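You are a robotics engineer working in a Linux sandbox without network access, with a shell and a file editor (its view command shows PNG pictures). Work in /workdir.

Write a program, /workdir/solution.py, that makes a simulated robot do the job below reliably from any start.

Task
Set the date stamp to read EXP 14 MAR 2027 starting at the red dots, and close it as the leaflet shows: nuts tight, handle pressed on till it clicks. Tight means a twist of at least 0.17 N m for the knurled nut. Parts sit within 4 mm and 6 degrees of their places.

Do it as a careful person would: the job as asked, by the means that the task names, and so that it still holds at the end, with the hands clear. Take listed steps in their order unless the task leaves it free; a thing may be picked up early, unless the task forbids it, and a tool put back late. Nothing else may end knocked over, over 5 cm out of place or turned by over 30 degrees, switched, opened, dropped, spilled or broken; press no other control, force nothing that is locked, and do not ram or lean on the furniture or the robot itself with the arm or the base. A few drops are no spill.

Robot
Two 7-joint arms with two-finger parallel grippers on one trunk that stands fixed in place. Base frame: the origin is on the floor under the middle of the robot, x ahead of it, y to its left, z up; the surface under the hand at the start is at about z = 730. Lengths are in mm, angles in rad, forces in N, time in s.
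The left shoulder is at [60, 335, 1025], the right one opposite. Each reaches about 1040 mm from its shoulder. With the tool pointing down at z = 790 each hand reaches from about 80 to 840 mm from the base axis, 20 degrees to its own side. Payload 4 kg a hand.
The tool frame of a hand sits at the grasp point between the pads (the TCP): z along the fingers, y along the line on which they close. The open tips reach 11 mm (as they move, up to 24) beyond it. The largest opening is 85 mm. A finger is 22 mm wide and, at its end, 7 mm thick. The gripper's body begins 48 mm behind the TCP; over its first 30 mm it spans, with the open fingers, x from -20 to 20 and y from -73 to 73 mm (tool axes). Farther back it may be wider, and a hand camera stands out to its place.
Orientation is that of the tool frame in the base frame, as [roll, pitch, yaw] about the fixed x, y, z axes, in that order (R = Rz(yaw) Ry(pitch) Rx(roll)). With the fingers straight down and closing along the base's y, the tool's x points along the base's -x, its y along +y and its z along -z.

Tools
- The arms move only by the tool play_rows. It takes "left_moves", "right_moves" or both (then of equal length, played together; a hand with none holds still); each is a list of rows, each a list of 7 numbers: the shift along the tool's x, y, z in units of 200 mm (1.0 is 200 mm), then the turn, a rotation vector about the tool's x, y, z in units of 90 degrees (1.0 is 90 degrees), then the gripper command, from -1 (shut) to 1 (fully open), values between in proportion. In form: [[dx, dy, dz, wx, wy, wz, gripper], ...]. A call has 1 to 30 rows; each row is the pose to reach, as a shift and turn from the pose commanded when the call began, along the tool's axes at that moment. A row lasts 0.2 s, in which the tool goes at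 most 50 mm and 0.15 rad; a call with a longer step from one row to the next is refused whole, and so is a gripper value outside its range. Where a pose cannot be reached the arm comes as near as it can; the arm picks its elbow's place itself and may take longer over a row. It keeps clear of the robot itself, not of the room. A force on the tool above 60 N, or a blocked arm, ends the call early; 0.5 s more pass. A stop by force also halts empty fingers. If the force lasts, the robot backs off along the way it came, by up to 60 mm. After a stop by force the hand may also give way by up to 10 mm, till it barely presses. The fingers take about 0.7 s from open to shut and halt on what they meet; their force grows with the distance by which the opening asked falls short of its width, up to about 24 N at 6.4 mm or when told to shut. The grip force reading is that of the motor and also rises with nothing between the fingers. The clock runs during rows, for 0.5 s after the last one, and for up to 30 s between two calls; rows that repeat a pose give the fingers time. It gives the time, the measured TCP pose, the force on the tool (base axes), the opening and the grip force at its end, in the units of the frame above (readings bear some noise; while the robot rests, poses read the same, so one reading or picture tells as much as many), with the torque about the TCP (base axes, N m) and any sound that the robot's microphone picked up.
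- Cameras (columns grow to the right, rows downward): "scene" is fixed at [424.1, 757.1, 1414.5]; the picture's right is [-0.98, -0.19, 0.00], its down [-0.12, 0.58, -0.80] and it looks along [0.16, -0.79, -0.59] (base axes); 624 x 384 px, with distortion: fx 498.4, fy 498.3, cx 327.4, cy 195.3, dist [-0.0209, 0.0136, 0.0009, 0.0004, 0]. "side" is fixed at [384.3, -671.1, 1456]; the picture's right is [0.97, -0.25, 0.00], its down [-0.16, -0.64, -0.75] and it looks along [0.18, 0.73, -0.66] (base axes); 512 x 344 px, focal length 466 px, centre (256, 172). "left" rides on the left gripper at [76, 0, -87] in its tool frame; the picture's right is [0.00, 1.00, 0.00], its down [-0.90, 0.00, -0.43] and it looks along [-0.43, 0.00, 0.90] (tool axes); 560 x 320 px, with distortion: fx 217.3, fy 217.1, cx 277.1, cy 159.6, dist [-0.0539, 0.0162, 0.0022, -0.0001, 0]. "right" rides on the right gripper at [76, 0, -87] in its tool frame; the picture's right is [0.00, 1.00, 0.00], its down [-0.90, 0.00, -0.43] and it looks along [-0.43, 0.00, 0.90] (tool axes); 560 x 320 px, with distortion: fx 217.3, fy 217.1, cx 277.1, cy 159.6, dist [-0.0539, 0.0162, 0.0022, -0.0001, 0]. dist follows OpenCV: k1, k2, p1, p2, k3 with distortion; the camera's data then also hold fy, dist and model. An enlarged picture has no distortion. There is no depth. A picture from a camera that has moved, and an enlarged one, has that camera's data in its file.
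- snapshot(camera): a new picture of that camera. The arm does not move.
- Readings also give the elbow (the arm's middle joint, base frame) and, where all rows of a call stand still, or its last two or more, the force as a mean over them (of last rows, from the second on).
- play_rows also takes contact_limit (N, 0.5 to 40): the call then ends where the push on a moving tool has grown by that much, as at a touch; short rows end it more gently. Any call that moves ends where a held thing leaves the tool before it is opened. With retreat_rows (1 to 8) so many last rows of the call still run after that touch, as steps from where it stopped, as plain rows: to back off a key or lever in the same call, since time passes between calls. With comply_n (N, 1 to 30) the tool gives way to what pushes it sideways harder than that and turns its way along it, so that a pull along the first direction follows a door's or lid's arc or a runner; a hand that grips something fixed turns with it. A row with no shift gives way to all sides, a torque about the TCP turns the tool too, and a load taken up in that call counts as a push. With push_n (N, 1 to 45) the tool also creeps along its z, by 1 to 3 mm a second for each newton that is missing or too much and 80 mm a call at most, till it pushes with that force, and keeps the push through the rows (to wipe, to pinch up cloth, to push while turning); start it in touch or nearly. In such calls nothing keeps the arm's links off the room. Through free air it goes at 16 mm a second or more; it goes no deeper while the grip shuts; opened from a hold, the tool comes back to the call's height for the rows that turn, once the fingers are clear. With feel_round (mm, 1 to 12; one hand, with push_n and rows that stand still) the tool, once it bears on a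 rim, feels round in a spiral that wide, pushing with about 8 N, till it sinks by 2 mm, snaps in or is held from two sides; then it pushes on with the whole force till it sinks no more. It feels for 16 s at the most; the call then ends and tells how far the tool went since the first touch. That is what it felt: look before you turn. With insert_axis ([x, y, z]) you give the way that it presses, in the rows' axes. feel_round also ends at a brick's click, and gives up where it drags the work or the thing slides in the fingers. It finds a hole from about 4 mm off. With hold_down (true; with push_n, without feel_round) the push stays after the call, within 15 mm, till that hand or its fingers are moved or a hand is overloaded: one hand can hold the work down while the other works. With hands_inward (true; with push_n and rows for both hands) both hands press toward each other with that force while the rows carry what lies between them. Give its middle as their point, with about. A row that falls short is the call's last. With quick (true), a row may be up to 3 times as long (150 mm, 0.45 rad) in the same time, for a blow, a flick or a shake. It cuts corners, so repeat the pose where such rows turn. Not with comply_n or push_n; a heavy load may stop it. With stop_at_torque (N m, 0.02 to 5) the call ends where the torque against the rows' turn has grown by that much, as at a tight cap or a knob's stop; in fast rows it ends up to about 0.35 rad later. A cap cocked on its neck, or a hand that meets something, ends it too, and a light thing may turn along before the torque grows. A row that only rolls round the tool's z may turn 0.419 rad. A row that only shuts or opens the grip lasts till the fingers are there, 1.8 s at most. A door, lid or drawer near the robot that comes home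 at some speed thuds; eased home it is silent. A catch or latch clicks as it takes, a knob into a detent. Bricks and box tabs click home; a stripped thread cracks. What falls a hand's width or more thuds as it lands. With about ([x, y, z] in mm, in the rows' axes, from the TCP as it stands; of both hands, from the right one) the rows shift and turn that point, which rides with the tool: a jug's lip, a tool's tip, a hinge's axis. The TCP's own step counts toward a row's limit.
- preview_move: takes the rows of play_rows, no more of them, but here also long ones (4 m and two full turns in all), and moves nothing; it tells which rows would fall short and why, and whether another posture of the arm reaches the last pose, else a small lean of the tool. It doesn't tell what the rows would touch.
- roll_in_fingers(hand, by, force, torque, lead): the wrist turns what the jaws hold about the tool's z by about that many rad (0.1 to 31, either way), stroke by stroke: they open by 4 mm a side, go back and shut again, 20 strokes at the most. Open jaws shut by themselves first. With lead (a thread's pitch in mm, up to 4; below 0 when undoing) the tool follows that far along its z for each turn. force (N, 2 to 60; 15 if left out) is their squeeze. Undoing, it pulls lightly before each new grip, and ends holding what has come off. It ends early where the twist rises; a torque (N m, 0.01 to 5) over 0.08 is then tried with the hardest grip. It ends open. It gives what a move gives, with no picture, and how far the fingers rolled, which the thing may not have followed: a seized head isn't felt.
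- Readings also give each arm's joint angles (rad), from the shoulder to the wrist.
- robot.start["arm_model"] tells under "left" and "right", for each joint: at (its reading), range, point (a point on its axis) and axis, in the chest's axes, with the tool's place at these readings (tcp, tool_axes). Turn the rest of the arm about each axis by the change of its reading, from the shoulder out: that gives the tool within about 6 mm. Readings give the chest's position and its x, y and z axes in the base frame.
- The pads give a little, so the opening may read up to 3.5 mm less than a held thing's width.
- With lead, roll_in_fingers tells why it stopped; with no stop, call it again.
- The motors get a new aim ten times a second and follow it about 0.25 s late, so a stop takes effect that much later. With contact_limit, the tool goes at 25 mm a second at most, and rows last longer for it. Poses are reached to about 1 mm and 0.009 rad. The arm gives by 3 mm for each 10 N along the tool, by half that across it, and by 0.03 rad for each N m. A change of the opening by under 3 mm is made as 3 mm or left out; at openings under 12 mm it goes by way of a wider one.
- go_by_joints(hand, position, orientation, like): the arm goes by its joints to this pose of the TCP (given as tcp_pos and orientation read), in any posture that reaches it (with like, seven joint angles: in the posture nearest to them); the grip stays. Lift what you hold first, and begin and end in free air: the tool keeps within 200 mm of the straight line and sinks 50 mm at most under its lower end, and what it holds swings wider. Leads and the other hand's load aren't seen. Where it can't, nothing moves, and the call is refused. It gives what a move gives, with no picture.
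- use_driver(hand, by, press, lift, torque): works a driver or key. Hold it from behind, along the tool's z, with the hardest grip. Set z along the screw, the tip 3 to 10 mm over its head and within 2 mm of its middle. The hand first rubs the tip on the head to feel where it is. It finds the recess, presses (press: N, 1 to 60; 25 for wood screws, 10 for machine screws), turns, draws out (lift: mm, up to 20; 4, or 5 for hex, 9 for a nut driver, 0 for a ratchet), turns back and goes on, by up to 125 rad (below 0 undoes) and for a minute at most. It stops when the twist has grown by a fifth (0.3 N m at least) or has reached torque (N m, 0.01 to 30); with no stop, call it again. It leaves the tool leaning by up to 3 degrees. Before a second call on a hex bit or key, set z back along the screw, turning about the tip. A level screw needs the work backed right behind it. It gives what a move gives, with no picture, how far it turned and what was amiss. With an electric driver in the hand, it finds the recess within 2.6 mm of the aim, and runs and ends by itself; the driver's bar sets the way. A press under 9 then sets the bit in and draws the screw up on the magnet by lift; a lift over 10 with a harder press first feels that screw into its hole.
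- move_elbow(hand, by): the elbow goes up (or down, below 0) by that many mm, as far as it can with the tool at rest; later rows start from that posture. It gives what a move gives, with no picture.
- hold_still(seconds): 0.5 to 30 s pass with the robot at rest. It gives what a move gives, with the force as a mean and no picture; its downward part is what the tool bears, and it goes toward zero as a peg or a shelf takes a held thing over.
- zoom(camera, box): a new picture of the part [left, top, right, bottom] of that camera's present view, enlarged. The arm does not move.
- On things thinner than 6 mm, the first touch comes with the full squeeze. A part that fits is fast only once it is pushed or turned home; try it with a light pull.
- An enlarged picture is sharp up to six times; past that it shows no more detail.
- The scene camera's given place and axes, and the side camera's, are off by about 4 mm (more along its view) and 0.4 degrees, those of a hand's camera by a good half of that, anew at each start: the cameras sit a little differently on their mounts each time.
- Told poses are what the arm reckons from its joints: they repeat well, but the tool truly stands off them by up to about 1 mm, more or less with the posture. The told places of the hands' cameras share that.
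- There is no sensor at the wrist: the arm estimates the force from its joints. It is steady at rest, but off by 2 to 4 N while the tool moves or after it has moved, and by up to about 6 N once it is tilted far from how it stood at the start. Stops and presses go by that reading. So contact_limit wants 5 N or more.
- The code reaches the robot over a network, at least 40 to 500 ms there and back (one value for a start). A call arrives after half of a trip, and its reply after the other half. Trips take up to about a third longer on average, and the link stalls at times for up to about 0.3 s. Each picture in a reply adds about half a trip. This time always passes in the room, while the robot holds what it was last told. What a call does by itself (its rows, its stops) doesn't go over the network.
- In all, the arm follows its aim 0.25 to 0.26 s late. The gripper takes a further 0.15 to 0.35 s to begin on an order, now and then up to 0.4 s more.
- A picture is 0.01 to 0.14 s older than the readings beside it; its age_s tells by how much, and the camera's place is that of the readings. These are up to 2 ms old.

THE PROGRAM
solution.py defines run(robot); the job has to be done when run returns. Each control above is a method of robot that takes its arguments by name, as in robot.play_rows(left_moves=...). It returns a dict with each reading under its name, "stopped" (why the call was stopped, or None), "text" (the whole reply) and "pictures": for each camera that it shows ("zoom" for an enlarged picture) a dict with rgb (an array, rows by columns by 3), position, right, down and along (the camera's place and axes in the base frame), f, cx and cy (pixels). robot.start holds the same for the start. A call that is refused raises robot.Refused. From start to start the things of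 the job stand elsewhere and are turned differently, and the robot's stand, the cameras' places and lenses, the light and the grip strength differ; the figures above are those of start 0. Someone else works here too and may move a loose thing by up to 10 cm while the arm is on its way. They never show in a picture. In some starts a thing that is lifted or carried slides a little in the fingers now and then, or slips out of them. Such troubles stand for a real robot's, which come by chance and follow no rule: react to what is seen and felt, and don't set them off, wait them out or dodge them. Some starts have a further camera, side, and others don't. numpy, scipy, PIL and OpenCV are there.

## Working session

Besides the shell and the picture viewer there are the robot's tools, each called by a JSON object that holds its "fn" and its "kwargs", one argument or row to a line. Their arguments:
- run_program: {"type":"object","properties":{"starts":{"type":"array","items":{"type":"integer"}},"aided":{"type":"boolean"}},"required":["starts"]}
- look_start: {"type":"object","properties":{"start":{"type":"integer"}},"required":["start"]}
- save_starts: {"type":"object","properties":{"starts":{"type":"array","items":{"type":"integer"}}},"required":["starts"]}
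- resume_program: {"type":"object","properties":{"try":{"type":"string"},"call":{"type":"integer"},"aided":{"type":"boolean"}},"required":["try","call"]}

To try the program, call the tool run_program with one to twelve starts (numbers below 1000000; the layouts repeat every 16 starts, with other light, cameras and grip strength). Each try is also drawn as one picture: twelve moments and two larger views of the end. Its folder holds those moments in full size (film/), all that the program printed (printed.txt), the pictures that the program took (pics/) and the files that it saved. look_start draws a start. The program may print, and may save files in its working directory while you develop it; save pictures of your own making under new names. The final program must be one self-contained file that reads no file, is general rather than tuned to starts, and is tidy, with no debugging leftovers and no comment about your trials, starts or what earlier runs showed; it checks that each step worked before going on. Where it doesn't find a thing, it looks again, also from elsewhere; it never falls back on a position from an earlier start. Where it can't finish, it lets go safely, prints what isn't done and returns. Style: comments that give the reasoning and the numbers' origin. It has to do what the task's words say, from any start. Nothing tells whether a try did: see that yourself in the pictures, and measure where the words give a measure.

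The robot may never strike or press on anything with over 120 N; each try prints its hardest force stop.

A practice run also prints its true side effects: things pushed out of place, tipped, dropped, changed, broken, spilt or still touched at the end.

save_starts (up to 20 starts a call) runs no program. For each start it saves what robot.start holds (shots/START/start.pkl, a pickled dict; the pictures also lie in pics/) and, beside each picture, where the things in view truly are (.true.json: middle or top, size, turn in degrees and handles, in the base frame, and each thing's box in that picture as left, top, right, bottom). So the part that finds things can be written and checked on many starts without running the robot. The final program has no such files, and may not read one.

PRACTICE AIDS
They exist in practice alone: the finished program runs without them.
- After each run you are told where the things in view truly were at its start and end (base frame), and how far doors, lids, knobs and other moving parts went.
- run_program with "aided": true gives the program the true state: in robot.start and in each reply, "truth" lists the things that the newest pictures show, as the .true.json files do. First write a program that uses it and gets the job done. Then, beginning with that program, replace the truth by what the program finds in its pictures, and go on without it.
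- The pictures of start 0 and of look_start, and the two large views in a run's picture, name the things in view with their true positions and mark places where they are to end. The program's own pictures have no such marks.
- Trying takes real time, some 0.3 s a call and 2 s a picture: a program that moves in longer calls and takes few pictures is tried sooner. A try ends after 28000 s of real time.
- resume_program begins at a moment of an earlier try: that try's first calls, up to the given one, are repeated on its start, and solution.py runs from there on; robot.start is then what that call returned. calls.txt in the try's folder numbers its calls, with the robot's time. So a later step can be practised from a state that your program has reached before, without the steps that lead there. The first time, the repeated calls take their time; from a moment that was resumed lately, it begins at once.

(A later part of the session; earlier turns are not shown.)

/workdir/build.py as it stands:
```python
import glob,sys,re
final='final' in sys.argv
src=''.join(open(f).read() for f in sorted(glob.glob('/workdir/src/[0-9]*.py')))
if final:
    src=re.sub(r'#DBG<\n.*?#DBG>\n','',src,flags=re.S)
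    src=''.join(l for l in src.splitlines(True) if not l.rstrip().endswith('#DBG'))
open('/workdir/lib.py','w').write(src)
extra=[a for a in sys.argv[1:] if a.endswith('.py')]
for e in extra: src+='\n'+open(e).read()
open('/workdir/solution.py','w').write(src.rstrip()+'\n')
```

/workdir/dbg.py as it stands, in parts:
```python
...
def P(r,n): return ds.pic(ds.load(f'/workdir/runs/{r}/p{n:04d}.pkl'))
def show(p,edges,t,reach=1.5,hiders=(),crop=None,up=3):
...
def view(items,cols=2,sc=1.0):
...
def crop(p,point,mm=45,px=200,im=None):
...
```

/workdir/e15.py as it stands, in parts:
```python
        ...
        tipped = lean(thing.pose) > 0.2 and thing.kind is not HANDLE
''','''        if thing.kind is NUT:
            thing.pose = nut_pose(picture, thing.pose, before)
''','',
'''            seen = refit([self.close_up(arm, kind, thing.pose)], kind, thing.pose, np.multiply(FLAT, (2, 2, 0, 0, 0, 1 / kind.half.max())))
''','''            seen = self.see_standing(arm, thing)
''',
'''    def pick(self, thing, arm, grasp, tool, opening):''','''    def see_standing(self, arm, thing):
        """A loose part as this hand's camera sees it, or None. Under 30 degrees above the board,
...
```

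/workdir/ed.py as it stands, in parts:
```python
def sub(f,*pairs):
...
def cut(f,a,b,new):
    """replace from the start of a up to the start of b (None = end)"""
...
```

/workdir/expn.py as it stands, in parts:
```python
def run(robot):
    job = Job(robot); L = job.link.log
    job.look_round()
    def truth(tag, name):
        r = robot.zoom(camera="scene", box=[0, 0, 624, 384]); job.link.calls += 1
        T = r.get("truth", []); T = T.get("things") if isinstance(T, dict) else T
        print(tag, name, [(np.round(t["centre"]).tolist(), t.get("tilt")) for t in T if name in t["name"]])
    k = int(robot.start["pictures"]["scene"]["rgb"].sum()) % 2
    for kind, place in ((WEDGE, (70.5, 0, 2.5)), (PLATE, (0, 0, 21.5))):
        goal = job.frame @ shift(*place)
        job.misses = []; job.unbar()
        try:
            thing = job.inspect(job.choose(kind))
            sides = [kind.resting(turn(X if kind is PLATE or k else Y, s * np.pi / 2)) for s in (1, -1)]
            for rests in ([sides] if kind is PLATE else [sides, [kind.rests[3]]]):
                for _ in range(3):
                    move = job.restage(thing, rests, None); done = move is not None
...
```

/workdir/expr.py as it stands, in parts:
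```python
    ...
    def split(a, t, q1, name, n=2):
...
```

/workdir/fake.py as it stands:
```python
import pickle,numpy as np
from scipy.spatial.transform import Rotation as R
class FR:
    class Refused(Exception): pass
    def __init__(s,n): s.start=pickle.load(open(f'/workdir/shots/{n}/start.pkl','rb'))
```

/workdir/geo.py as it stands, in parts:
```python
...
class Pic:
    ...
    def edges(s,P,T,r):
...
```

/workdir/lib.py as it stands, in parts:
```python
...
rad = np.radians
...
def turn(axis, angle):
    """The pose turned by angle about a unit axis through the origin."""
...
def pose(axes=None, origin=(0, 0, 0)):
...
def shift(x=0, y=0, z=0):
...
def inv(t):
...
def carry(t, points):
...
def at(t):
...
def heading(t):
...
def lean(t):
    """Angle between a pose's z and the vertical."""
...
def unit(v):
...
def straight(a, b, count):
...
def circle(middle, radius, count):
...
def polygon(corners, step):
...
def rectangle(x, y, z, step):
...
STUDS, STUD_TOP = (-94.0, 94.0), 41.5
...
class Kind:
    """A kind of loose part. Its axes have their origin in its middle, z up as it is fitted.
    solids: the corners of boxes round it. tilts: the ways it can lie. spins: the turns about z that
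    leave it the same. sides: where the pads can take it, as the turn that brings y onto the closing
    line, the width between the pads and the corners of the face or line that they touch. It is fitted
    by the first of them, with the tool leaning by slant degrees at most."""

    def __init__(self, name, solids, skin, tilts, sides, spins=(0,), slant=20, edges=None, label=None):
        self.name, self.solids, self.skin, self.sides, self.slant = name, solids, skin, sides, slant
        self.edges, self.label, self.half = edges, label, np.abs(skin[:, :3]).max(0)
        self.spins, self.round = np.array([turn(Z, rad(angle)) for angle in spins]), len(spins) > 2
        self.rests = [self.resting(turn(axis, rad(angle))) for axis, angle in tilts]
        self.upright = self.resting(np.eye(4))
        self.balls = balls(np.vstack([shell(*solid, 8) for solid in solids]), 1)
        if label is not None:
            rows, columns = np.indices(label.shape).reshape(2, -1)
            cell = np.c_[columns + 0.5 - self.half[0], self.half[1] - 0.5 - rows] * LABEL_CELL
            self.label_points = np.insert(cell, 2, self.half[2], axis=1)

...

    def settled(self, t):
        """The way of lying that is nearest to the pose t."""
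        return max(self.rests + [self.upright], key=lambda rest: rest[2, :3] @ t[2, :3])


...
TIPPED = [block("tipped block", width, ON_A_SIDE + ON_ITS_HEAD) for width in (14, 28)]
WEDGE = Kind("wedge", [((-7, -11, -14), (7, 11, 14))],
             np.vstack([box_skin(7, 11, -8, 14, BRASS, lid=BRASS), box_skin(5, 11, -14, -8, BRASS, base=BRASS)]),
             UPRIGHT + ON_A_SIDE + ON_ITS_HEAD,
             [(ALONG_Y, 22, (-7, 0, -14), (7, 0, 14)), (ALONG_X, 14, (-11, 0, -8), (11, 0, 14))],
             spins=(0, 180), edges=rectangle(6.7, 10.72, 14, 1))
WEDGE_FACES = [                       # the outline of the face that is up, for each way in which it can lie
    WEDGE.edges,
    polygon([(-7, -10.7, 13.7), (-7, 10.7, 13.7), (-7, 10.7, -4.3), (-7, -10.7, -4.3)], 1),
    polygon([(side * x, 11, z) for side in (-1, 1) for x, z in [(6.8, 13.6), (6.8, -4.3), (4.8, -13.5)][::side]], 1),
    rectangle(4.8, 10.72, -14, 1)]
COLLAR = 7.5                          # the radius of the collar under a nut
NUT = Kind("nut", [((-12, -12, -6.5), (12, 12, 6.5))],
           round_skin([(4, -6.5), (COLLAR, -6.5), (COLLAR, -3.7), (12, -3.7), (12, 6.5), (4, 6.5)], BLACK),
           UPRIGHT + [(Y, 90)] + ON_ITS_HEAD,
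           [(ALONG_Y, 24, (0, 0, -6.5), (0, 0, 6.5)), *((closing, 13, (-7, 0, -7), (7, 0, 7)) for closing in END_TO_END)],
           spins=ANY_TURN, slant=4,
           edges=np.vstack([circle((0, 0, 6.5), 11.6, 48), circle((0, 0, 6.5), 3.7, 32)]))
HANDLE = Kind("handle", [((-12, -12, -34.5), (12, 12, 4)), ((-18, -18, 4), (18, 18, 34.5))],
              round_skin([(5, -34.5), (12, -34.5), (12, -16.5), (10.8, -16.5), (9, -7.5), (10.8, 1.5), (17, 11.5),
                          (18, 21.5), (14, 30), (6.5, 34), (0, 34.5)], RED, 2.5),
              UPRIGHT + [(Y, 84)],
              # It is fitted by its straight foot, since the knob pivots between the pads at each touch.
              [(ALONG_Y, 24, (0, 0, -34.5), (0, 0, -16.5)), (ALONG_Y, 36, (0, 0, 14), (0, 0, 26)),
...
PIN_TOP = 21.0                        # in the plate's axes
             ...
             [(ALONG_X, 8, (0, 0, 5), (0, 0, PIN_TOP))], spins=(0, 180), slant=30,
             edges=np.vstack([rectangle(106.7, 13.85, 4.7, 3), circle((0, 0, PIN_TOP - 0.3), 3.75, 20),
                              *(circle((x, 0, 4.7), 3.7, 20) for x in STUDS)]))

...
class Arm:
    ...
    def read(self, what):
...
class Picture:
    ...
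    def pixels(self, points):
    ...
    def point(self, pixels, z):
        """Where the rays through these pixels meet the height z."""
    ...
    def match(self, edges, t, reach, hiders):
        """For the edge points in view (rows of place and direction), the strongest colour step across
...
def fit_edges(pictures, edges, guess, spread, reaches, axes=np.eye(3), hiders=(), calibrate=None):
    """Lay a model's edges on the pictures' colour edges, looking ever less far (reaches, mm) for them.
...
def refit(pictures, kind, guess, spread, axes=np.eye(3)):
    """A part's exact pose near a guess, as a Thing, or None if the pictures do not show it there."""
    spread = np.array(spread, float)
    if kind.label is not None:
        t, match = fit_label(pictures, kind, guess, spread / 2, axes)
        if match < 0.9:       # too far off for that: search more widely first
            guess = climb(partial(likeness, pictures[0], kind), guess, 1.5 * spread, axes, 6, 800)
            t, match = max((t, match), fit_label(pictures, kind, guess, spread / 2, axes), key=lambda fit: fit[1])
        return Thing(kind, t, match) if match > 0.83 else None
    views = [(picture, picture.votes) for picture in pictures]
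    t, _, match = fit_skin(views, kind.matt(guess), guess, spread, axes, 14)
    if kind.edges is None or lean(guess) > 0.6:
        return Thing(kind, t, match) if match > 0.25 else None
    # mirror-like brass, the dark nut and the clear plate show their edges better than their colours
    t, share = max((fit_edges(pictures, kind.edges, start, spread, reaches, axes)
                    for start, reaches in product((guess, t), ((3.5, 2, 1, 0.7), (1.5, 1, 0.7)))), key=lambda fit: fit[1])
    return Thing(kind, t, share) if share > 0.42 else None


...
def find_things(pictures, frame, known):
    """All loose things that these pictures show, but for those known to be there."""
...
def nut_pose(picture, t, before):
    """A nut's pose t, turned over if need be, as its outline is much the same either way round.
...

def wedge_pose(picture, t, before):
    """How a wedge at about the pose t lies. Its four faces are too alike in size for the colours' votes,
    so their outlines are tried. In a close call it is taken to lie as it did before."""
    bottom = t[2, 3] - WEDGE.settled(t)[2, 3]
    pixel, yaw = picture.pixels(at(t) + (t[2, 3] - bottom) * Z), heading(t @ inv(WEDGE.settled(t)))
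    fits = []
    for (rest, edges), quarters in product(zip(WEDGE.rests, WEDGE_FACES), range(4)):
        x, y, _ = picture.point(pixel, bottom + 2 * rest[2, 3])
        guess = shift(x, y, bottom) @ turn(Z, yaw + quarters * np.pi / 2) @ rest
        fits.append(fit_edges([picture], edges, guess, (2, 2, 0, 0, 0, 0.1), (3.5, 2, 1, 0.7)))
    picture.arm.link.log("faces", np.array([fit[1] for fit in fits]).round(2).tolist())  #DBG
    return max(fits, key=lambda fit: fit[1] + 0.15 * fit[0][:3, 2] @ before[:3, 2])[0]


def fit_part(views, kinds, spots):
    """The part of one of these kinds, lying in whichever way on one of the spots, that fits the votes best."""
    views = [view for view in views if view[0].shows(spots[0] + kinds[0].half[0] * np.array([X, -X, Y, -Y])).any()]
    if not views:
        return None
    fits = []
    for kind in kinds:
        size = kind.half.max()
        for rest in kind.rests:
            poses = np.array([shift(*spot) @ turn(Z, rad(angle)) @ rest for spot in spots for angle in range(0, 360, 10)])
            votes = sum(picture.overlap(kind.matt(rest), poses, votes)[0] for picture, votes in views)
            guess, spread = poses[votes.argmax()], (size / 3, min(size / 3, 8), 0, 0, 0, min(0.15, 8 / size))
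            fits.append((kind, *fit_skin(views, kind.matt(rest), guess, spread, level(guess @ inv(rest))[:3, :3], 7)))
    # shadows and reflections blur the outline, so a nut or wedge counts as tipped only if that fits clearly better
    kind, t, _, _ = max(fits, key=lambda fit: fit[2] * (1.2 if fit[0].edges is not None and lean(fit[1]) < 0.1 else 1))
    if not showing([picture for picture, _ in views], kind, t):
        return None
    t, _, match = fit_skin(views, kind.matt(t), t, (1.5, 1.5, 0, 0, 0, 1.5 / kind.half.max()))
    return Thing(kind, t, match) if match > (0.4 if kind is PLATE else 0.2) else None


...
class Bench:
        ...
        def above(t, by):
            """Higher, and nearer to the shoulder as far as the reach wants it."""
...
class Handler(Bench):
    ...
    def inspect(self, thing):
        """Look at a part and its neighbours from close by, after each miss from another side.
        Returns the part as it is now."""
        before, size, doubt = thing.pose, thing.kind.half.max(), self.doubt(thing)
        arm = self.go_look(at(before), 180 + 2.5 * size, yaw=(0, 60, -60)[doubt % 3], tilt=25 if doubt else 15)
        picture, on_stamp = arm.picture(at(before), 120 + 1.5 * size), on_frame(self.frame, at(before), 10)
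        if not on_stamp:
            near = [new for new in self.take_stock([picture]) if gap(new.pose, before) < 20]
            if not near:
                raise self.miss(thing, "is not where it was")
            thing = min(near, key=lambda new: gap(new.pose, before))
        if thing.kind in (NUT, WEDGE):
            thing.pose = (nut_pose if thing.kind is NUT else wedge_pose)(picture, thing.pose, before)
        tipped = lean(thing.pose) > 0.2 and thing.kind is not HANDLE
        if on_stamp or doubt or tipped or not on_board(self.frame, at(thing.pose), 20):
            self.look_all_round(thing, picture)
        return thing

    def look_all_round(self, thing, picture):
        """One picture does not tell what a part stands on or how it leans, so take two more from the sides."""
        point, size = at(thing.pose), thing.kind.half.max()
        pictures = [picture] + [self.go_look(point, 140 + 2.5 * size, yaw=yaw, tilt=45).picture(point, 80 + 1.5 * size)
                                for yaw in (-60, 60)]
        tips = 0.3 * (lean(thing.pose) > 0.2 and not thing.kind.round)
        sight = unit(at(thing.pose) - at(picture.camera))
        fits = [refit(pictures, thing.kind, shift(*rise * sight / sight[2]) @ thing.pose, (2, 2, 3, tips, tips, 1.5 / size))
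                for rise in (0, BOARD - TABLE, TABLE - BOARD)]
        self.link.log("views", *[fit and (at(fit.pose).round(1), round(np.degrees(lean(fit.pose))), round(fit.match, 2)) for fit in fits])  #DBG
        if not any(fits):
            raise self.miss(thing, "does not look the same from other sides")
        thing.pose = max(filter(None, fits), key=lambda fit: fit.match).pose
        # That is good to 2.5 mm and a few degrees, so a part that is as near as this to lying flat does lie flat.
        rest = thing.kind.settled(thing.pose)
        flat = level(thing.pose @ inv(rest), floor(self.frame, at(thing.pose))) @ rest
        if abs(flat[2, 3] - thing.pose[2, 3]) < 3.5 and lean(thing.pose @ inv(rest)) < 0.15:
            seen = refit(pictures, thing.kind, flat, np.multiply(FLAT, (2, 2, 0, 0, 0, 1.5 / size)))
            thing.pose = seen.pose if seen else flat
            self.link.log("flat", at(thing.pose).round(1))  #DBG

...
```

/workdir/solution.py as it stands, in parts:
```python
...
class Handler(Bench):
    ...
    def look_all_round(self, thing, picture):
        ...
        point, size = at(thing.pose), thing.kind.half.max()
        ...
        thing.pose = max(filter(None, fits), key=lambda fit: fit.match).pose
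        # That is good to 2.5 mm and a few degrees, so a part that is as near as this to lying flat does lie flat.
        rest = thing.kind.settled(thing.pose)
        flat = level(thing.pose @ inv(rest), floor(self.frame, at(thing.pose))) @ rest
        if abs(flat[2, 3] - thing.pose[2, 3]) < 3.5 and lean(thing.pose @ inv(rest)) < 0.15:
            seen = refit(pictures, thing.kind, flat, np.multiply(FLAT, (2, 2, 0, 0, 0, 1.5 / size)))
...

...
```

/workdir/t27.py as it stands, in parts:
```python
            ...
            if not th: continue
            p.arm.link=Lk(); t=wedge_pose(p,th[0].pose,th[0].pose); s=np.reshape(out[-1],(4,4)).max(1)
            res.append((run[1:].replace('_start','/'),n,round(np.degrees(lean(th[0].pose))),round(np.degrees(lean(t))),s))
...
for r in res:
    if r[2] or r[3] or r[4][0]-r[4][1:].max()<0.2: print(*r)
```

```bash
cd /workdir; cat > /tmp/e.py <<'EOF'
from ed import *
sub('20','''    by the first of them, with the tool leaning by slant degrees at most."""

    def __init__(self, name, solids, skin, tilts, sides, spins=(0,), slant=20, edges=None, label=None):''',
'''    by the first of them, with the tool leaning by slant degrees at most. tops: for the first of the
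    ways to lie, the edges that show from above."""

    def __init__(self, name, solids, skin, tilts, sides, spins=(0,), slant=20, tops=(), label=None):''',
'self.edges, self.label, self.half = edges, label,','self.tops, self.label, self.half = tops, label,',
'''    def settled(self, t):''','''    def edges(self, t):
        """The edges that show from above at the pose t, or None if they are not known."""
        return next((top for rest, top in zip(self.rests, self.tops) if rest[2, :3] @ t[2, :3] > 0.82), None)

    def settled(self, t):''')
cut('20','             spins=(0, 180), edges=rectangle(6.7','COLLAR = 7.5','''             spins=(0, 180),
             tops=[rectangle(6.7, 10.72, 14, 1),
                   polygon([(-7, -10.7, 13.7), (-7, 10.7, 13.7), (-7, 10.7, -4.3), (-7, -10.7, -4.3)], 1),
                   polygon([(side * x, 11, z) for side in (-1, 1)
                            for x, z in [(6.8, 13.6), (6.8, -4.3), (4.8, -13.5)][::side]], 1),
                   rectangle(4.8, 10.72, -14, 1)])
''')
sub('20','edges=np.vstack([circle((0, 0, 6.5), 11.6, 48), circle((0, 0, 6.5), 3.7, 32)]))','tops=[np.vstack([circle((0, 0, 6.5), 11.6, 48), circle((0, 0, 6.5), 3.7, 32)])])',
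'''             edges=np.vstack([rectangle(106.7, 13.85, 4.7, 3), circle((0, 0, PIN_TOP - 0.3), 3.75, 20),
                              *(circle((x, 0, 4.7), 3.7, 20) for x in STUDS)]))''',
'''             tops=[np.vstack([rectangle(106.7, 13.85, 4.7, 3), circle((0, 0, PIN_TOP - 0.3), 3.75, 20),
                              *(circle((x, 0, 4.7), 3.7, 20) for x in STUDS)]),
                   np.vstack([polygon([(x, 13.8, z) for x, z in ((-106.7, -4.7), (106.7, -4.7), (106.7, 4.7), (-106.7, 4.7))], 3),
                              *(straight((x, 0, 8), (x, 0, PIN_TOP - 1), 15) for x in (-3.9, 3.9))])])''')
sub('45','''    if kind.edges is None or lean(guess) > 0.6:''','''    edges = kind.edges(guess)
    if edges is None:''','fit_edges(pictures, kind.edges, start,','fit_edges(pictures, edges, start,')
sub('50','zip(WEDGE.rests, WEDGE_FACES)','zip(WEDGE.rests, WEDGE.tops)','fit[0].edges is not None and lean','fit[0].tops and lean')
EOF
python3 /tmp/e.py 2>&1 || (cp /tmp/e.py e_tmp.py; python3 e_tmp.py); python3 build.py; cat > t29.py <<'EOF'
from dbg import *
import re,sys,t22
# replay look_all_round / see_standing fits on the lying wedge and plate of run 031
for run in ('031_start3','031_start12','031_start15','031_start22'):
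    L=open(f'runs/{run}/log.txt').read().split('\n'); pics=[]; F=None; done=0
    fr=[l for l in L if l.startswith('frame')]
    v=[np.array(re.findall(r'-?[\d.]+',l.split(']')[0].split('[')[1]),float) for l in fr]; h=float(fr[-1].split(']')[1].split()[0])
    F=shift(*np.mean(v,0))@turn(Z,rad(h)); cnt={}
    for i,l in enumerate(L):
        m=re.match(r'  \[(\d+)\] picture',l)
        if m: pics.append(int(m[1]))
        if l.startswith('views'):
            ps=[P(run,n) for n in pics[-3:]]
            class Lk:
                def log(s,*a): pass
            for p in ps: p.arm.link=Lk()
            c=np.array(re.findall(r'-?[\d.]+',re.search(r'\[(.*?)\]',l)[1]),float)
            th=min(find_things(ps[:1],F,[]),key=lambda t:np.linalg.norm(at(t.pose)[:2]-c[:2]))
            if cnt.get(th.kind,0)>=4: continue
            cnt[th.kind]=cnt.get(th.kind,0)+1
            if th.kind is WEDGE: th.pose=wedge_pose(ps[0],th.pose,th.pose)
            size=th.kind.half.max(); tips=0.3*(lean(th.pose)>0.2); sight=unit(at(th.pose)-at(ps[0].camera))
            fits=[refit(ps,th.kind,shift(*rise*sight/sight[2])@th.pose,(2,2,3,tips,tips,1.5/size)) for rise in (0,12,-12)]
            print(run[4:],pics[-1],th.kind.name,at(th.pose).round(1),round(np.degrees(lean(th.pose))),*[f and (at(f.pose).round(1).tolist(),round(np.degrees(lean(f.pose@inv(th.kind.settled(f.pose))))),round(float(f.match),2)) for f in fits],flush=True)
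EOF
python3 t29.py
```

```text
start3 97 wedge [438.  127.8 750.5] 90 ([437.3, 128.3, 747.2], 8, 0.58) ([437.3, 128.3, 747.1], 8, 0.56) ([437.3, 128.3, 747.1], 8, 0.56)
start3 105 wedge [437.7 127.2 750.5] 90 ([437.4, 127.2, 746.0], 6, 0.56) None ([437.5, 127.1, 746.0], 6, 0.55)
start3 119 wedge [438.  127.3 750.5] 90 ([437.7, 127.9, 747.6], 2, 0.62) ([437.6, 127.8, 747.6], 2, 0.62) ([437.6, 127.9, 747.4], 2, 0.62)
start3 162 wedge [436.4 127.  750.5] 90 ([436.9, 126.5, 747.5], 11, 0.53) ([437.3, 126.7, 746.5], 6, 0.53) ([437.3, 127.6, 745.2], 3, 0.52)
start3 632 plate [595.7 127.2 757.5] 90 ([595.2, 128.2, 754.4], 7, 0.58) ([597.5, 127.1, 754.6], 3, 0.58) ([597.5, 127.0, 754.5], 2, 0.58)
start3 645 plate [595.8 126.7 757.5] 90 ([597.5, 126.6, 754.7], 0, 0.72) ([597.5, 126.7, 754.7], 0, 0.72) ([593.0, 126.8, 754.5], 1, 0.69)
start3 666 plate [598.2 131.9 757.5] 90 ([599.7, 130.9, 755.0], 3, 0.66) ([597.4, 130.5, 755.2], 1, 0.67) ([599.7, 130.6, 755.1], 1, 0.68)
start3 716 plate [595.  127.8 757.5] 90 ([595.1, 127.4, 754.5], 5, 0.56) ([595.1, 125.9, 754.8], 0, 0.65) ([595.2, 126.0, 754.7], 0, 0.64)
start12 127 wedge [446.4 -83.8 749.7] 90 ([446.4, -85.1, 746.0], 8, 0.69) ([446.3, -84.9, 746.3], 7, 0.66) ([446.4, -85.1, 745.9], 8, 0.68)
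start12 151 wedge [ 530.8 -100.9  749.7] 90 ([531.1, -100.4, 748.0], 6, 0.78) ([531.1, -100.4, 748.0], 6, 0.77) ([531.0, -100.5, 747.8], 6, 0.78)
start12 176 wedge [446.2 -85.4 749.7] 90 ([446.4, -85.5, 748.1], 4, 0.7) ([446.4, -85.5, 748.1], 4, 0.7) ([446.4, -85.4, 748.0], 4, 0.69)
start12 185 wedge [446.4 -85.3 749.7] 90 ([446.6, -85.3, 748.1], 5, 0.68) ([446.6, -85.3, 748.0], 4, 0.69) ([446.5, -85.3, 748.0], 4, 0.69)
start12 409 plate [445.9 -83.1 756.7] 90 ([445.8, -82.3, 754.9], 4, 0.62) ([445.8, -82.5, 754.9], 4, 0.62) ([445.8, -82.5, 754.9], 3, 0.62)
start12 426 plate [446.  -83.4 756.7] 90 ([445.9, -83.2, 755.1], 1, 0.67) ([447.8, -83.3, 755.1], 1, 0.68) ([445.9, -83.1, 755.1], 1, 0.68)
start12 448 plate [446.2 -82.9 756.7] 90 ([446.0, -83.1, 755.0], 1, 0.7) ([446.0, -83.1, 755.0], 1, 0.7) ([446.0, -83.1, 755.0], 2, 0.69)
start12 469 plate [426.4 -64.9 756.7] 90 ([427.2, -67.0, 755.0], 3, 0.79) ([427.9, -62.7, 755.3], 6, 0.8) ([427.3, -69.7, 755.0], 4, 0.82)
start15 97 wedge [554.5   5.  758.2] 0 ([554.1, 4.1, 749.8], 0, 0.68) ([554.1, 4.2, 749.7], 0, 0.72) ([554.4, 4.4, 749.1], 0, 0.68)
start15 106 wedge [554.6   4.9 758.2] 0 ([554.1, 4.0, 749.8], 0, 0.61) ([554.1, 4.0, 749.8], 0, 0.62) ([554.5, 4.2, 749.1], 0, 0.65)
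start15 123 wedge [555.9   6.2 755.2] 90 ([556.4, 6.1, 752.9], 1, 1.0) ([557.0, 5.6, 752.9], 5, 1.0) ([556.5, 6.1, 752.7], 2, 1.0)
start15 174 wedge [554.3   6.  758.2] 0 ([554.2, 4.0, 749.8], 0, 0.71) ([554.2, 4.0, 749.8], 0, 0.7) ([554.2, 4.0, 749.7], 0, 0.76)
start22 169 plate [614.9 252.6 757.6] 90 ([614.3, 251.3, 756.1], 5, 0.55) ([616.6, 255.2, 756.4], 1, 0.57) ([611.7, 249.0, 756.1], 4, 0.57)
start22 186 plate [614.9 252.8 757.6] 90 ([617.0, 254.5, 756.6], 3, 0.65) ([616.9, 254.6, 756.6], 3, 0.67) ([611.8, 249.1, 756.6], 4, 0.66)
start22 205 plate [615.1 253.8 757.6] 90 ([615.8, 254.2, 754.8], 3, 0.57) ([614.6, 257.1, 755.1], 2, 0.58) ([615.8, 254.2, 754.8], 3, 0.57)
start22 225 plate [614.1 252.9 757.6] 90 ([613.7, 251.6, 756.7], 2, 0.56) ([613.5, 251.6, 757.0], 3, 0.58) ([613.7, 251.6, 756.7], 2, 0.57)Traceback (most recent call last):
  File "/workdir/t29.py", line 17, in <module>
    c=np.array(re.findall(r'-?[\d.]+',re.search(r'\[(.*?)\]',l)[1]),float)
                                      ~~~~~~~~~~~~~~~~~~~~~~~~~^^^
TypeError: 'NoneType' object is not subscriptable
```

```bash
cd /workdir; head -12 runs/031_start3/printed.txt | cut -c1-200; head -8 runs/031_start15/printed.txt | cut -c1-200; python3 -c "
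from dbg import *
ims=[]
for r,ns,pt in (('031_start3',(93,95,97,115,117,119),(437.5,128,749)),('031_start12',(123,125,127,147,149,151),None),('031_start15',(93,95,97,119,121,123),(555,5,751))):
    for n in ns:
        try: p=P(r,n)
        except Exception as e: print(r,n,'no'); continue
        q=pt or ((446.4,-85,749) if n<140 else (531,-100,749))
        ims.append(crop(p,q,24,220))
view(ims,6,1)"
```

```text
  seen 96 wedge [([436.0, 128.0, 749.0], 90)]
TROUBLE no move
Setback: the wedge cannot be taken where it is.
Setback: the wedge cannot be taken where it is.
Setback: the wedge cannot be taken where it is.
Setback: the wedge cannot be taken where it is.
Setback: the wedge cannot be taken where it is.
Setback: the wedge cannot be taken where it is.
FAILED no wedge was found
end wedge [([436.0, 128.0, 749.0], 90)]
  seen 90 plate [([595.0, 118.0, 756.0], 90)]
Setback: the plate is not between the pads as it should be.
  seen 86 wedge [([557.0, 5.0, 753.0], 90)]
TROUBLE no move
Setback: the wedge cannot be taken where it is.
Setback: the wedge has moved.
Setback: the wedge is not between the pads as it should be.
Setback: the wedge has moved.
Setback: the wedge cannot be taken where it is.
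Setback: the wedge has moved.
031_start12 123 no
031_start12 125 no
031_start12 149 no
031_start15 95 no
031_start15 121 no
```

View /workdir/v/a.png

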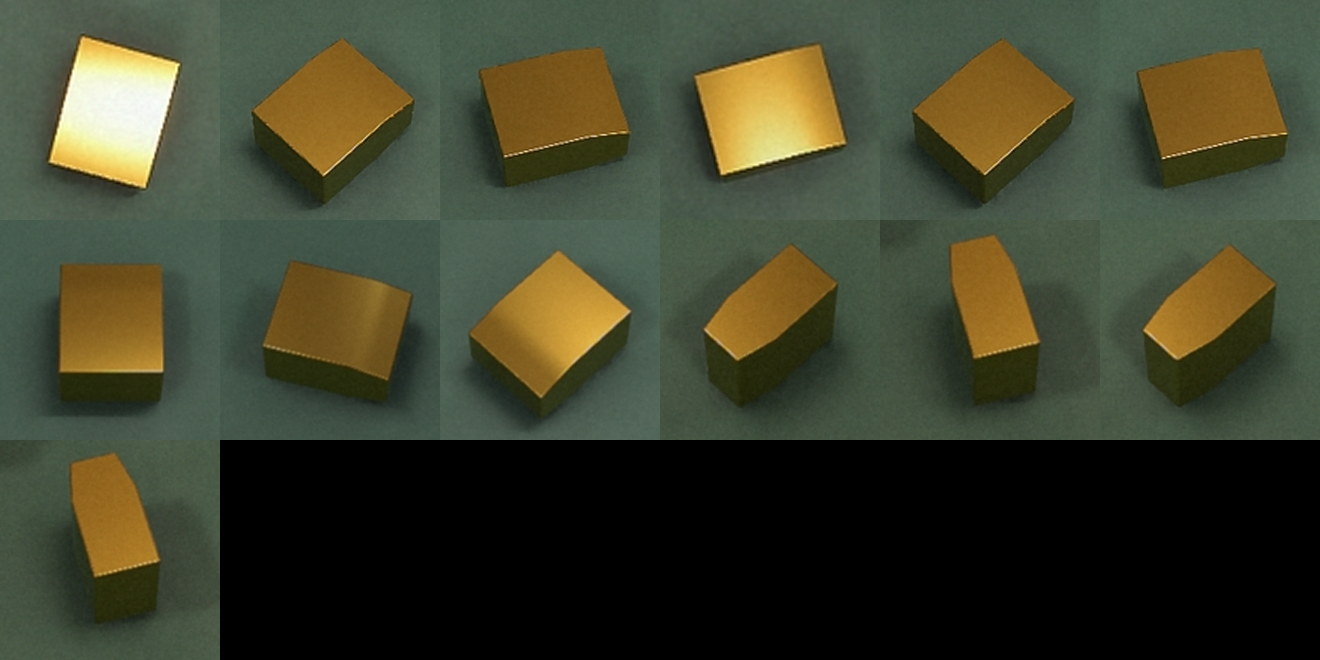

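```bash
cd /workdir; cat > e_tmp.py <<'EOF'
from ed import *
cut('20','             spins=(0, 180),\n             tops=[rectangle(6.7','COLLAR = 7.5','''             spins=(0, 180),
             tops=[rectangle(6.7, 10.72, 14, 1),
                   polygon([(-x, side * 10.7, z) for side in (-1, 1) for x, z in WEDGE_FLANK[::side]], 1),
                   polygon([(side * x, 10.9, z) for side in (-1, 1) for x, z in WEDGE_FLANK[::side]], 1),
                   rectangle(4.8, 10.72, -14, 1)])
''')
sub('20','WEDGE = Kind(','WEDGE_FLANK = [(6.8, 13.7), (6.8, -4.3), (4.8, -13.7)]          # x and z; it tapers towards its foot\nWEDGE = Kind(')
cut('50','def wedge_pose(','def fit_part(','''def wedge_pose(pictures, t):
    """How a wedge at about the pose t lies, and the share of its edges that fit. Its four faces are too alike
    in size for the colours' votes, so their outlines are tried."""
    bottom = t[2, 3] - WEDGE.settled(t)[2, 3]
    pixel, yaw = pictures[0].pixels(at(t) + (t[2, 3] - bottom) * Z), heading(t @ inv(WEDGE.settled(t)))
    fits = []
    for (rest, edges), quarters in product(zip(WEDGE.rests, WEDGE.tops), range(4)):
        x, y, _ = pictures[0].point(pixel, bottom + 2 * rest[2, 3])
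        guess = shift(x, y, bottom) @ turn(Z, yaw + quarters * np.pi / 2) @ rest
        fits.append(fit_edges(pictures, edges, guess, (2, 2, 2 * (len(pictures) > 1), 0, 0, 0.1), (3.5, 2, 1, 0.7)))
    pictures[0].arm.link.log("faces", np.array([fit[1] for fit in fits]).round(2).tolist())  #DBG
    return max(fits, key=lambda fit: fit[1])


''')
sub('80','''        if thing.kind in (NUT, WEDGE):
            thing.pose = (nut_pose if thing.kind is NUT else wedge_pose)(picture, thing.pose, before)
        tipped = lean(thing.pose) > 0.2 and thing.kind is not HANDLE
        if on_stamp or doubt or tipped or not''','''        if thing.kind is NUT:
            thing.pose = nut_pose(picture, thing.pose, before)
        if thing.kind is WEDGE:
            thing.pose, share = wedge_pose([picture], thing.pose)
            doubt += share < 0.85
        tipped = lean(thing.pose) > 0.2 and thing.kind is not HANDLE
        if on_stamp or doubt or tipped or not''',
'''        tips = 0.3 * (lean''','''        if thing.kind is WEDGE:
            thing.pose, _ = wedge_pose(pictures, thing.pose)
        tips = 0.3 * (lean''')
EOF
python3 e_tmp.py; python3 build.py; python3 - <<'EOF'
import re
s=open('/workdir/t29.py').read()
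s=s.replace("            if th.kind is WEDGE: th.pose=wedge_pose(ps[0],th.pose,th.pose)\n","""            if th.kind is not WEDGE: continue
            out=[]; Lk.log=lambda s,*a: out.append(np.reshape(a[1],(4,4)))
            th.pose,sh=wedge_pose(ps[:1],th.pose); th.pose,sh2=wedge_pose(ps,th.pose); print('   ',out[0].max(1),out[1].max(1),out[1][out[1].max(1).argmax()],th.pose[:2,2].round(1))
""").replace("        if l.startswith('views'):","        if l.startswith('views') and '[' in l:").replace(">=4",">=6")
open('/workdir/t29.py','w').write(s)
s=open('/workdir/t27.py').read()
s=s.replace("t=wedge_pose(p,th[0].pose,th[0].pose)","t,_=wedge_pose([p],th[0].pose)").replace("or r[4][0]-r[4][1:].max()<0.2","or r[4][0]-r[4][1:].max()<0.12 or r[4][0]<0.87")
open('/workdir/t27.py','w').write(s)
EOF
(python3 t29.py > /tmp/o1 2>&1 &) ; timeout 550 python3 t27.py; cat /tmp/o1
```

```text
58
20/33 340 0 0 [0.84 0.52 0.51 0.75]
20/43 339 0 0 [0.57 0.48 0.45 0.53]
30/73 397 0 90 [0.76 0.46 0.88 0.48]
30/73 417 0 90 [0.81 0.52 0.88 0.52]
30/73 474 0 90 [0.78 0.52 0.88 0.53]
30/73 557 0 90 [0.65 0.51 0.88 0.45]
    [0.65 0.78 0.45 0.57] [0.37 0.69 0.38 0.34] [0.69 0.42 0.59 0.42] [-0.7 -0.7]
start3 97 wedge [437.9 127.6 746.8] 90 ([438.1, 127.4, 747.1], 3, 0.73) ([438.0, 127.5, 747.1], 3, 0.73) ([438.0, 127.5, 747.0], 3, 0.73)
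    [0.54 0.78 0.53 0.43] [0.36 0.67 0.38 0.31] [0.64 0.43 0.67 0.41] [-0.7 -0.7]
start3 105 wedge [438.1 127.5 746.7] 90 ([438.0, 127.6, 746.6], 2, 0.67) ([438.0, 127.6, 746.5], 2, 0.67) ([438.0, 127.6, 746.5], 2, 0.67)
    [0.63 0.78 0.51 0.67] [0.38 0.78 0.4  0.31] [0.78 0.41 0.58 0.44] [-0.7 -0.7]
start3 119 wedge [437.6 127.6 747.5] 90 ([437.4, 127.7, 747.6], 2, 0.79) ([437.4, 127.7, 747.6], 2, 0.78) ([437.4, 127.7, 747.5], 2, 0.79)
    [0.74 0.78 0.54 0.73] [0.39 0.67 0.37 0.47] [0.67 0.47 0.51 0.38] [-0.7 -0.7]
start3 162 wedge [437.5 127.4 747.4] 90 ([437.9, 127.2, 746.8], 3, 0.72) ([437.3, 127.5, 747.6], 2, 0.67) ([437.8, 127.5, 746.2], 2, 0.74)
    [0.63 0.78 0.49 0.65] [0.4  0.67 0.38 0.46] [0.67 0.38 0.57 0.44] [-0.7 -0.7]
start3 234 wedge [437.8 127.9 747.3] 90 ([438.7, 128.1, 743.0], 1, 0.73) ([437.5, 128.0, 747.5], 2, 0.66) ([438.8, 128.1, 742.8], 2, 0.74)
    [0.71 0.78 0.54 0.6 ] [0.39 0.77 0.35 0.32] [0.77 0.35 0.59 0.4 ] [-0.7 -0.7]
start3 330 wedge [437.7 127.9 745.9] 90 ([437.7, 128.1, 745.5], 1, 0.8) ([437.6, 128.3, 745.2], 3, 0.78) ([437.5, 128.5, 744.9], 4, 0.77)
```

```bash
cd /workdir; cat /tmp/o1 | tail -n +13; cat > t30.py <<'EOF'
from dbg import *
class Lk:
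    def log(s,*a): pass
ims=[]
for run,n,pt,fz in (('031_start3',93,(437.5,128),761.5),('031_start3',115,(437.5,128),761.5),('031_start12',127,(446.4,-85),760.7),('031_start15',123,(556,6),762.2)):
    p=P(run,n); p.arm.link=Lk()
    t,sh=wedge_pose([p],shift(*pt,fz-18)@WEDGE.rests[1]); e=WEDGE.edges(t)
    pts,found,across=p.match(e,t,2.5,()); loc=[]
    for q,f in zip(pts,found):
        w=p.point(f,carry(t,q)[2]); loc.append(np.r_[q,carry(inv(t),w)])
    loc=np.array(loc)
    for name,m in (('top',loc[:,2]>13.6),('foot',loc[:,2]<-13.6)):
        print(run,n,round(sh,2),name,np.median(loc[m,3:],0))
    print('  y',np.median(loc[loc[:,1]>10.6,4]),np.median(loc[loc[:,1]<-10.6,4]) if (loc[:,1]<-10.6).any() else '')
    ims.append(show(p,e,t,2.5,crop=22,up=5))
view(ims,4,0.8)
EOF
python3 t30.py
```

```text
031_start3 93 0.25 top [nan nan nan]
031_start3 93 0.25 foot [  0.01  -0.01 -14.  ]
  y 13.191392171221452 -12.413119221754087
031_start3 115 0.28 top [nan nan nan]
031_start3 115 0.28 foot [  0.  -0. -14.]
  y 12.669931341833319 -13.620421705555998
031_start12 127 1.0 top [-6.8   0.   13.65]
031_start12 127 1.0 foot [ -4.8   -0.   -13.28]
  y 10.682835129085902 -10.682568424164288
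031_start15 123 0.29 top [ 0.07 10.9  14.41]
031_start15 123 0.29 foot [  0.08  10.9  -13.01]
  y 10.899999999999977 
numpy/_core/fromnumeric.py:3860: RuntimeWarning: Mean of empty slice.
  return _methods._mean(a, axis=axis, dtype=dtype,
numpy/_core/_methods.py:136: RuntimeWarning: invalid value encountered in divide
  ret = um.true_divide(
```

View /workdir/v/a.png

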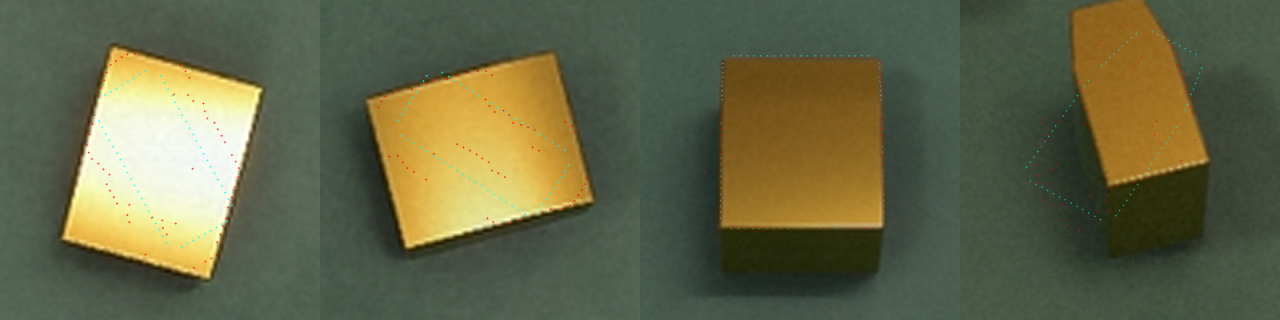

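```bash
cd /workdir; sleep 60; cat /tmp/o1 | tail -n +13 | cut -c1-200
```

```text
    [0.62 0.78 0.62 0.63] [0.46 0.81 0.4  0.34] [0.76 0.36 0.81 0.4 ] [0. 1.]
start12 127 wedge [446.3 -84.4 746.3] 90 ([446.4, -84.4, 746.4], 1, 0.83) ([446.4, -84.2, 745.9], 2, 0.83) ([446.4, -85.0, 747.9], 9, 0.78)
    [0.5  1.   0.55 0.33] [0.35 0.93 0.37 0.4 ] [0.81 0.54 0.93 0.33] [0.7 0.7]
start12 151 wedge [ 530.4 -101.   748.2] 90 ([530.5, -101.0, 748.1], 0, 0.93) ([530.4, -101.0, 748.2], 0, 0.93) ([530.5, -101.0, 748.1], 0, 0.93)
    [0.59 0.83 0.47 0.62] [0.47 0.91 0.4  0.43] [0.91 0.5  0.81 0.32] [1. 0.]
start12 176 wedge [445.7 -85.6 748.3] 90 ([445.6, -85.5, 748.3], 1, 0.9) ([445.6, -85.5, 748.2], 1, 0.91) ([445.6, -85.5, 748.2], 1, 0.9)
    [0.56 0.78 0.57 0.7 ] [0.48 0.88 0.41 0.46] [0.8  0.32 0.88 0.42] [1. 0.]
start12 185 wedge [445.7 -85.4 748.3] 90 ([445.6, -85.3, 748.2], 1, 0.85) ([445.7, -85.5, 748.5], 1, 0.85) ([445.6, -85.3, 748.2], 1, 0.85)
    [0.51 1.   0.57 0.48] [0.43 0.88 0.39 0.44] [0.8  0.3  0.88 0.39] [1. 0.]
start12 203 wedge [445.8 -85.6 748.3] 90 ([445.7, -85.5, 748.2], 1, 0.88) ([445.7, -85.4, 748.1], 1, 0.9) ([445.7, -85.4, 748.1], 1, 0.9)
    [0.65 1.   0.61 0.63] [0.35 0.93 0.45 0.37] [0.81 0.48 0.93 0.48] [1. 0.]
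start12 248 wedge [445.6 -85.5 748.2] 90 ([445.6, -85.4, 748.0], 1, 0.88) ([445.5, -85.4, 748.1], 1, 0.89) ([445.6, -85.4, 748.0], 1, 0.86)
    [0.79 0.56 0.88 0.52] [0.46 0.47 0.87 0.29] [0.87 0.25 0.58 0.32] [-0.7 -0.7]
start15 97 wedge [556.1   6.2 752.8] 90 ([556.3, 6.0, 752.5], 2, 0.88) ([556.9, 5.4, 752.7], 6, 0.82) ([556.7, 5.6, 752.6], 5, 0.84)
    [0.81 0.54 0.88 0.57] [0.55 0.5  0.89 0.36] [0.89 0.32 0.53 0.42] [-0.7 -0.7]
start15 106 wedge [556.1   6.2 752.8] 90 ([556.3, 6.0, 752.5], 1, 0.89) ([557.3, 4.9, 752.8], 9, 0.71) ([556.6, 6.2, 752.1], 1, 0.79)
    [0.79 0.56 0.88 0.52] [0.48 0.49 1.   0.32] [1.   0.28 0.63 0.29] [-0.7 -0.7]
start15 123 wedge [556.2   6.3 752.9] 90 ([556.4, 6.1, 752.8], 1, 0.97) ([556.3, 6.1, 752.9], 1, 1.0) ([556.5, 5.9, 752.8], 2, 0.97)
    [0.79 0.66 0.88 0.55] [0.48 0.53 0.96 0.41] [0.96 0.31 0.59 0.3 ] [-0.7 -0.7]
start15 174 wedge [556.2   6.1 752.8] 90 ([557.0, 5.5, 752.7], 5, 0.96) ([557.0, 5.5, 752.6], 5, 0.96) ([557.3, 5.1, 752.9], 8, 0.9)
    [0.76 0.53 0.88 0.52] [0.51 0.51 0.79 0.3 ] [0.79 0.25 0.48 0.3 ] [-0.7 -0.7]
start15 258 wedge [554.4   3.  753.4] 90 ([554.6, 2.8, 753.2], 1, 0.79) ([554.7, 2.5, 753.0], 2, 0.8) ([554.8, 2.9, 753.2], 2, 0.82)
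    [0.79 0.6  0.88 0.55] [0.5  0.46 0.76 0.47] [0.76 0.33 0.55 0.33] [-0.7 -0.7]
start15 277 wedge [567.4 -48.4 752.8] 90 ([568.1, -48.8, 752.2], 2, 0.89) ([568.1, -48.8, 752.1], 2, 0.89) ([568.1, -48.8, 752.1], 2, 0.9)
```

```bash
cd /workdir; cat > e_tmp.py <<'EOF'
from ed import *
sub('80','''        # That is good to 2.5 mm and a few degrees, so a part that is as near as this to lying flat does lie flat.''','''        # That is good to 4 mm and a few degrees, so a part that is as near as this to lying flat does lie flat.''','thing.pose[2, 3]) < 3.5 and lean','thing.pose[2, 3]) < 5 and lean')
EOF
python3 e_tmp.py; sed -e 's/for kind, place in ((WEDGE, (70.5, 0, 2.5)), (PLATE, (0, 0, 21.5))):/for kind, place in ((WEDGE, (70.5, 0, 2.5)),):/' expn.py > expn2.py; python3 build.py expn2.py; tail -5 solution.py
```

```text
        try:
            job.attempt(lambda: job.fetch(kind, goal))
        except Trouble as e:
            print("FAILED", e)
        job.stand_clear(); truth("end", kind.name)
```

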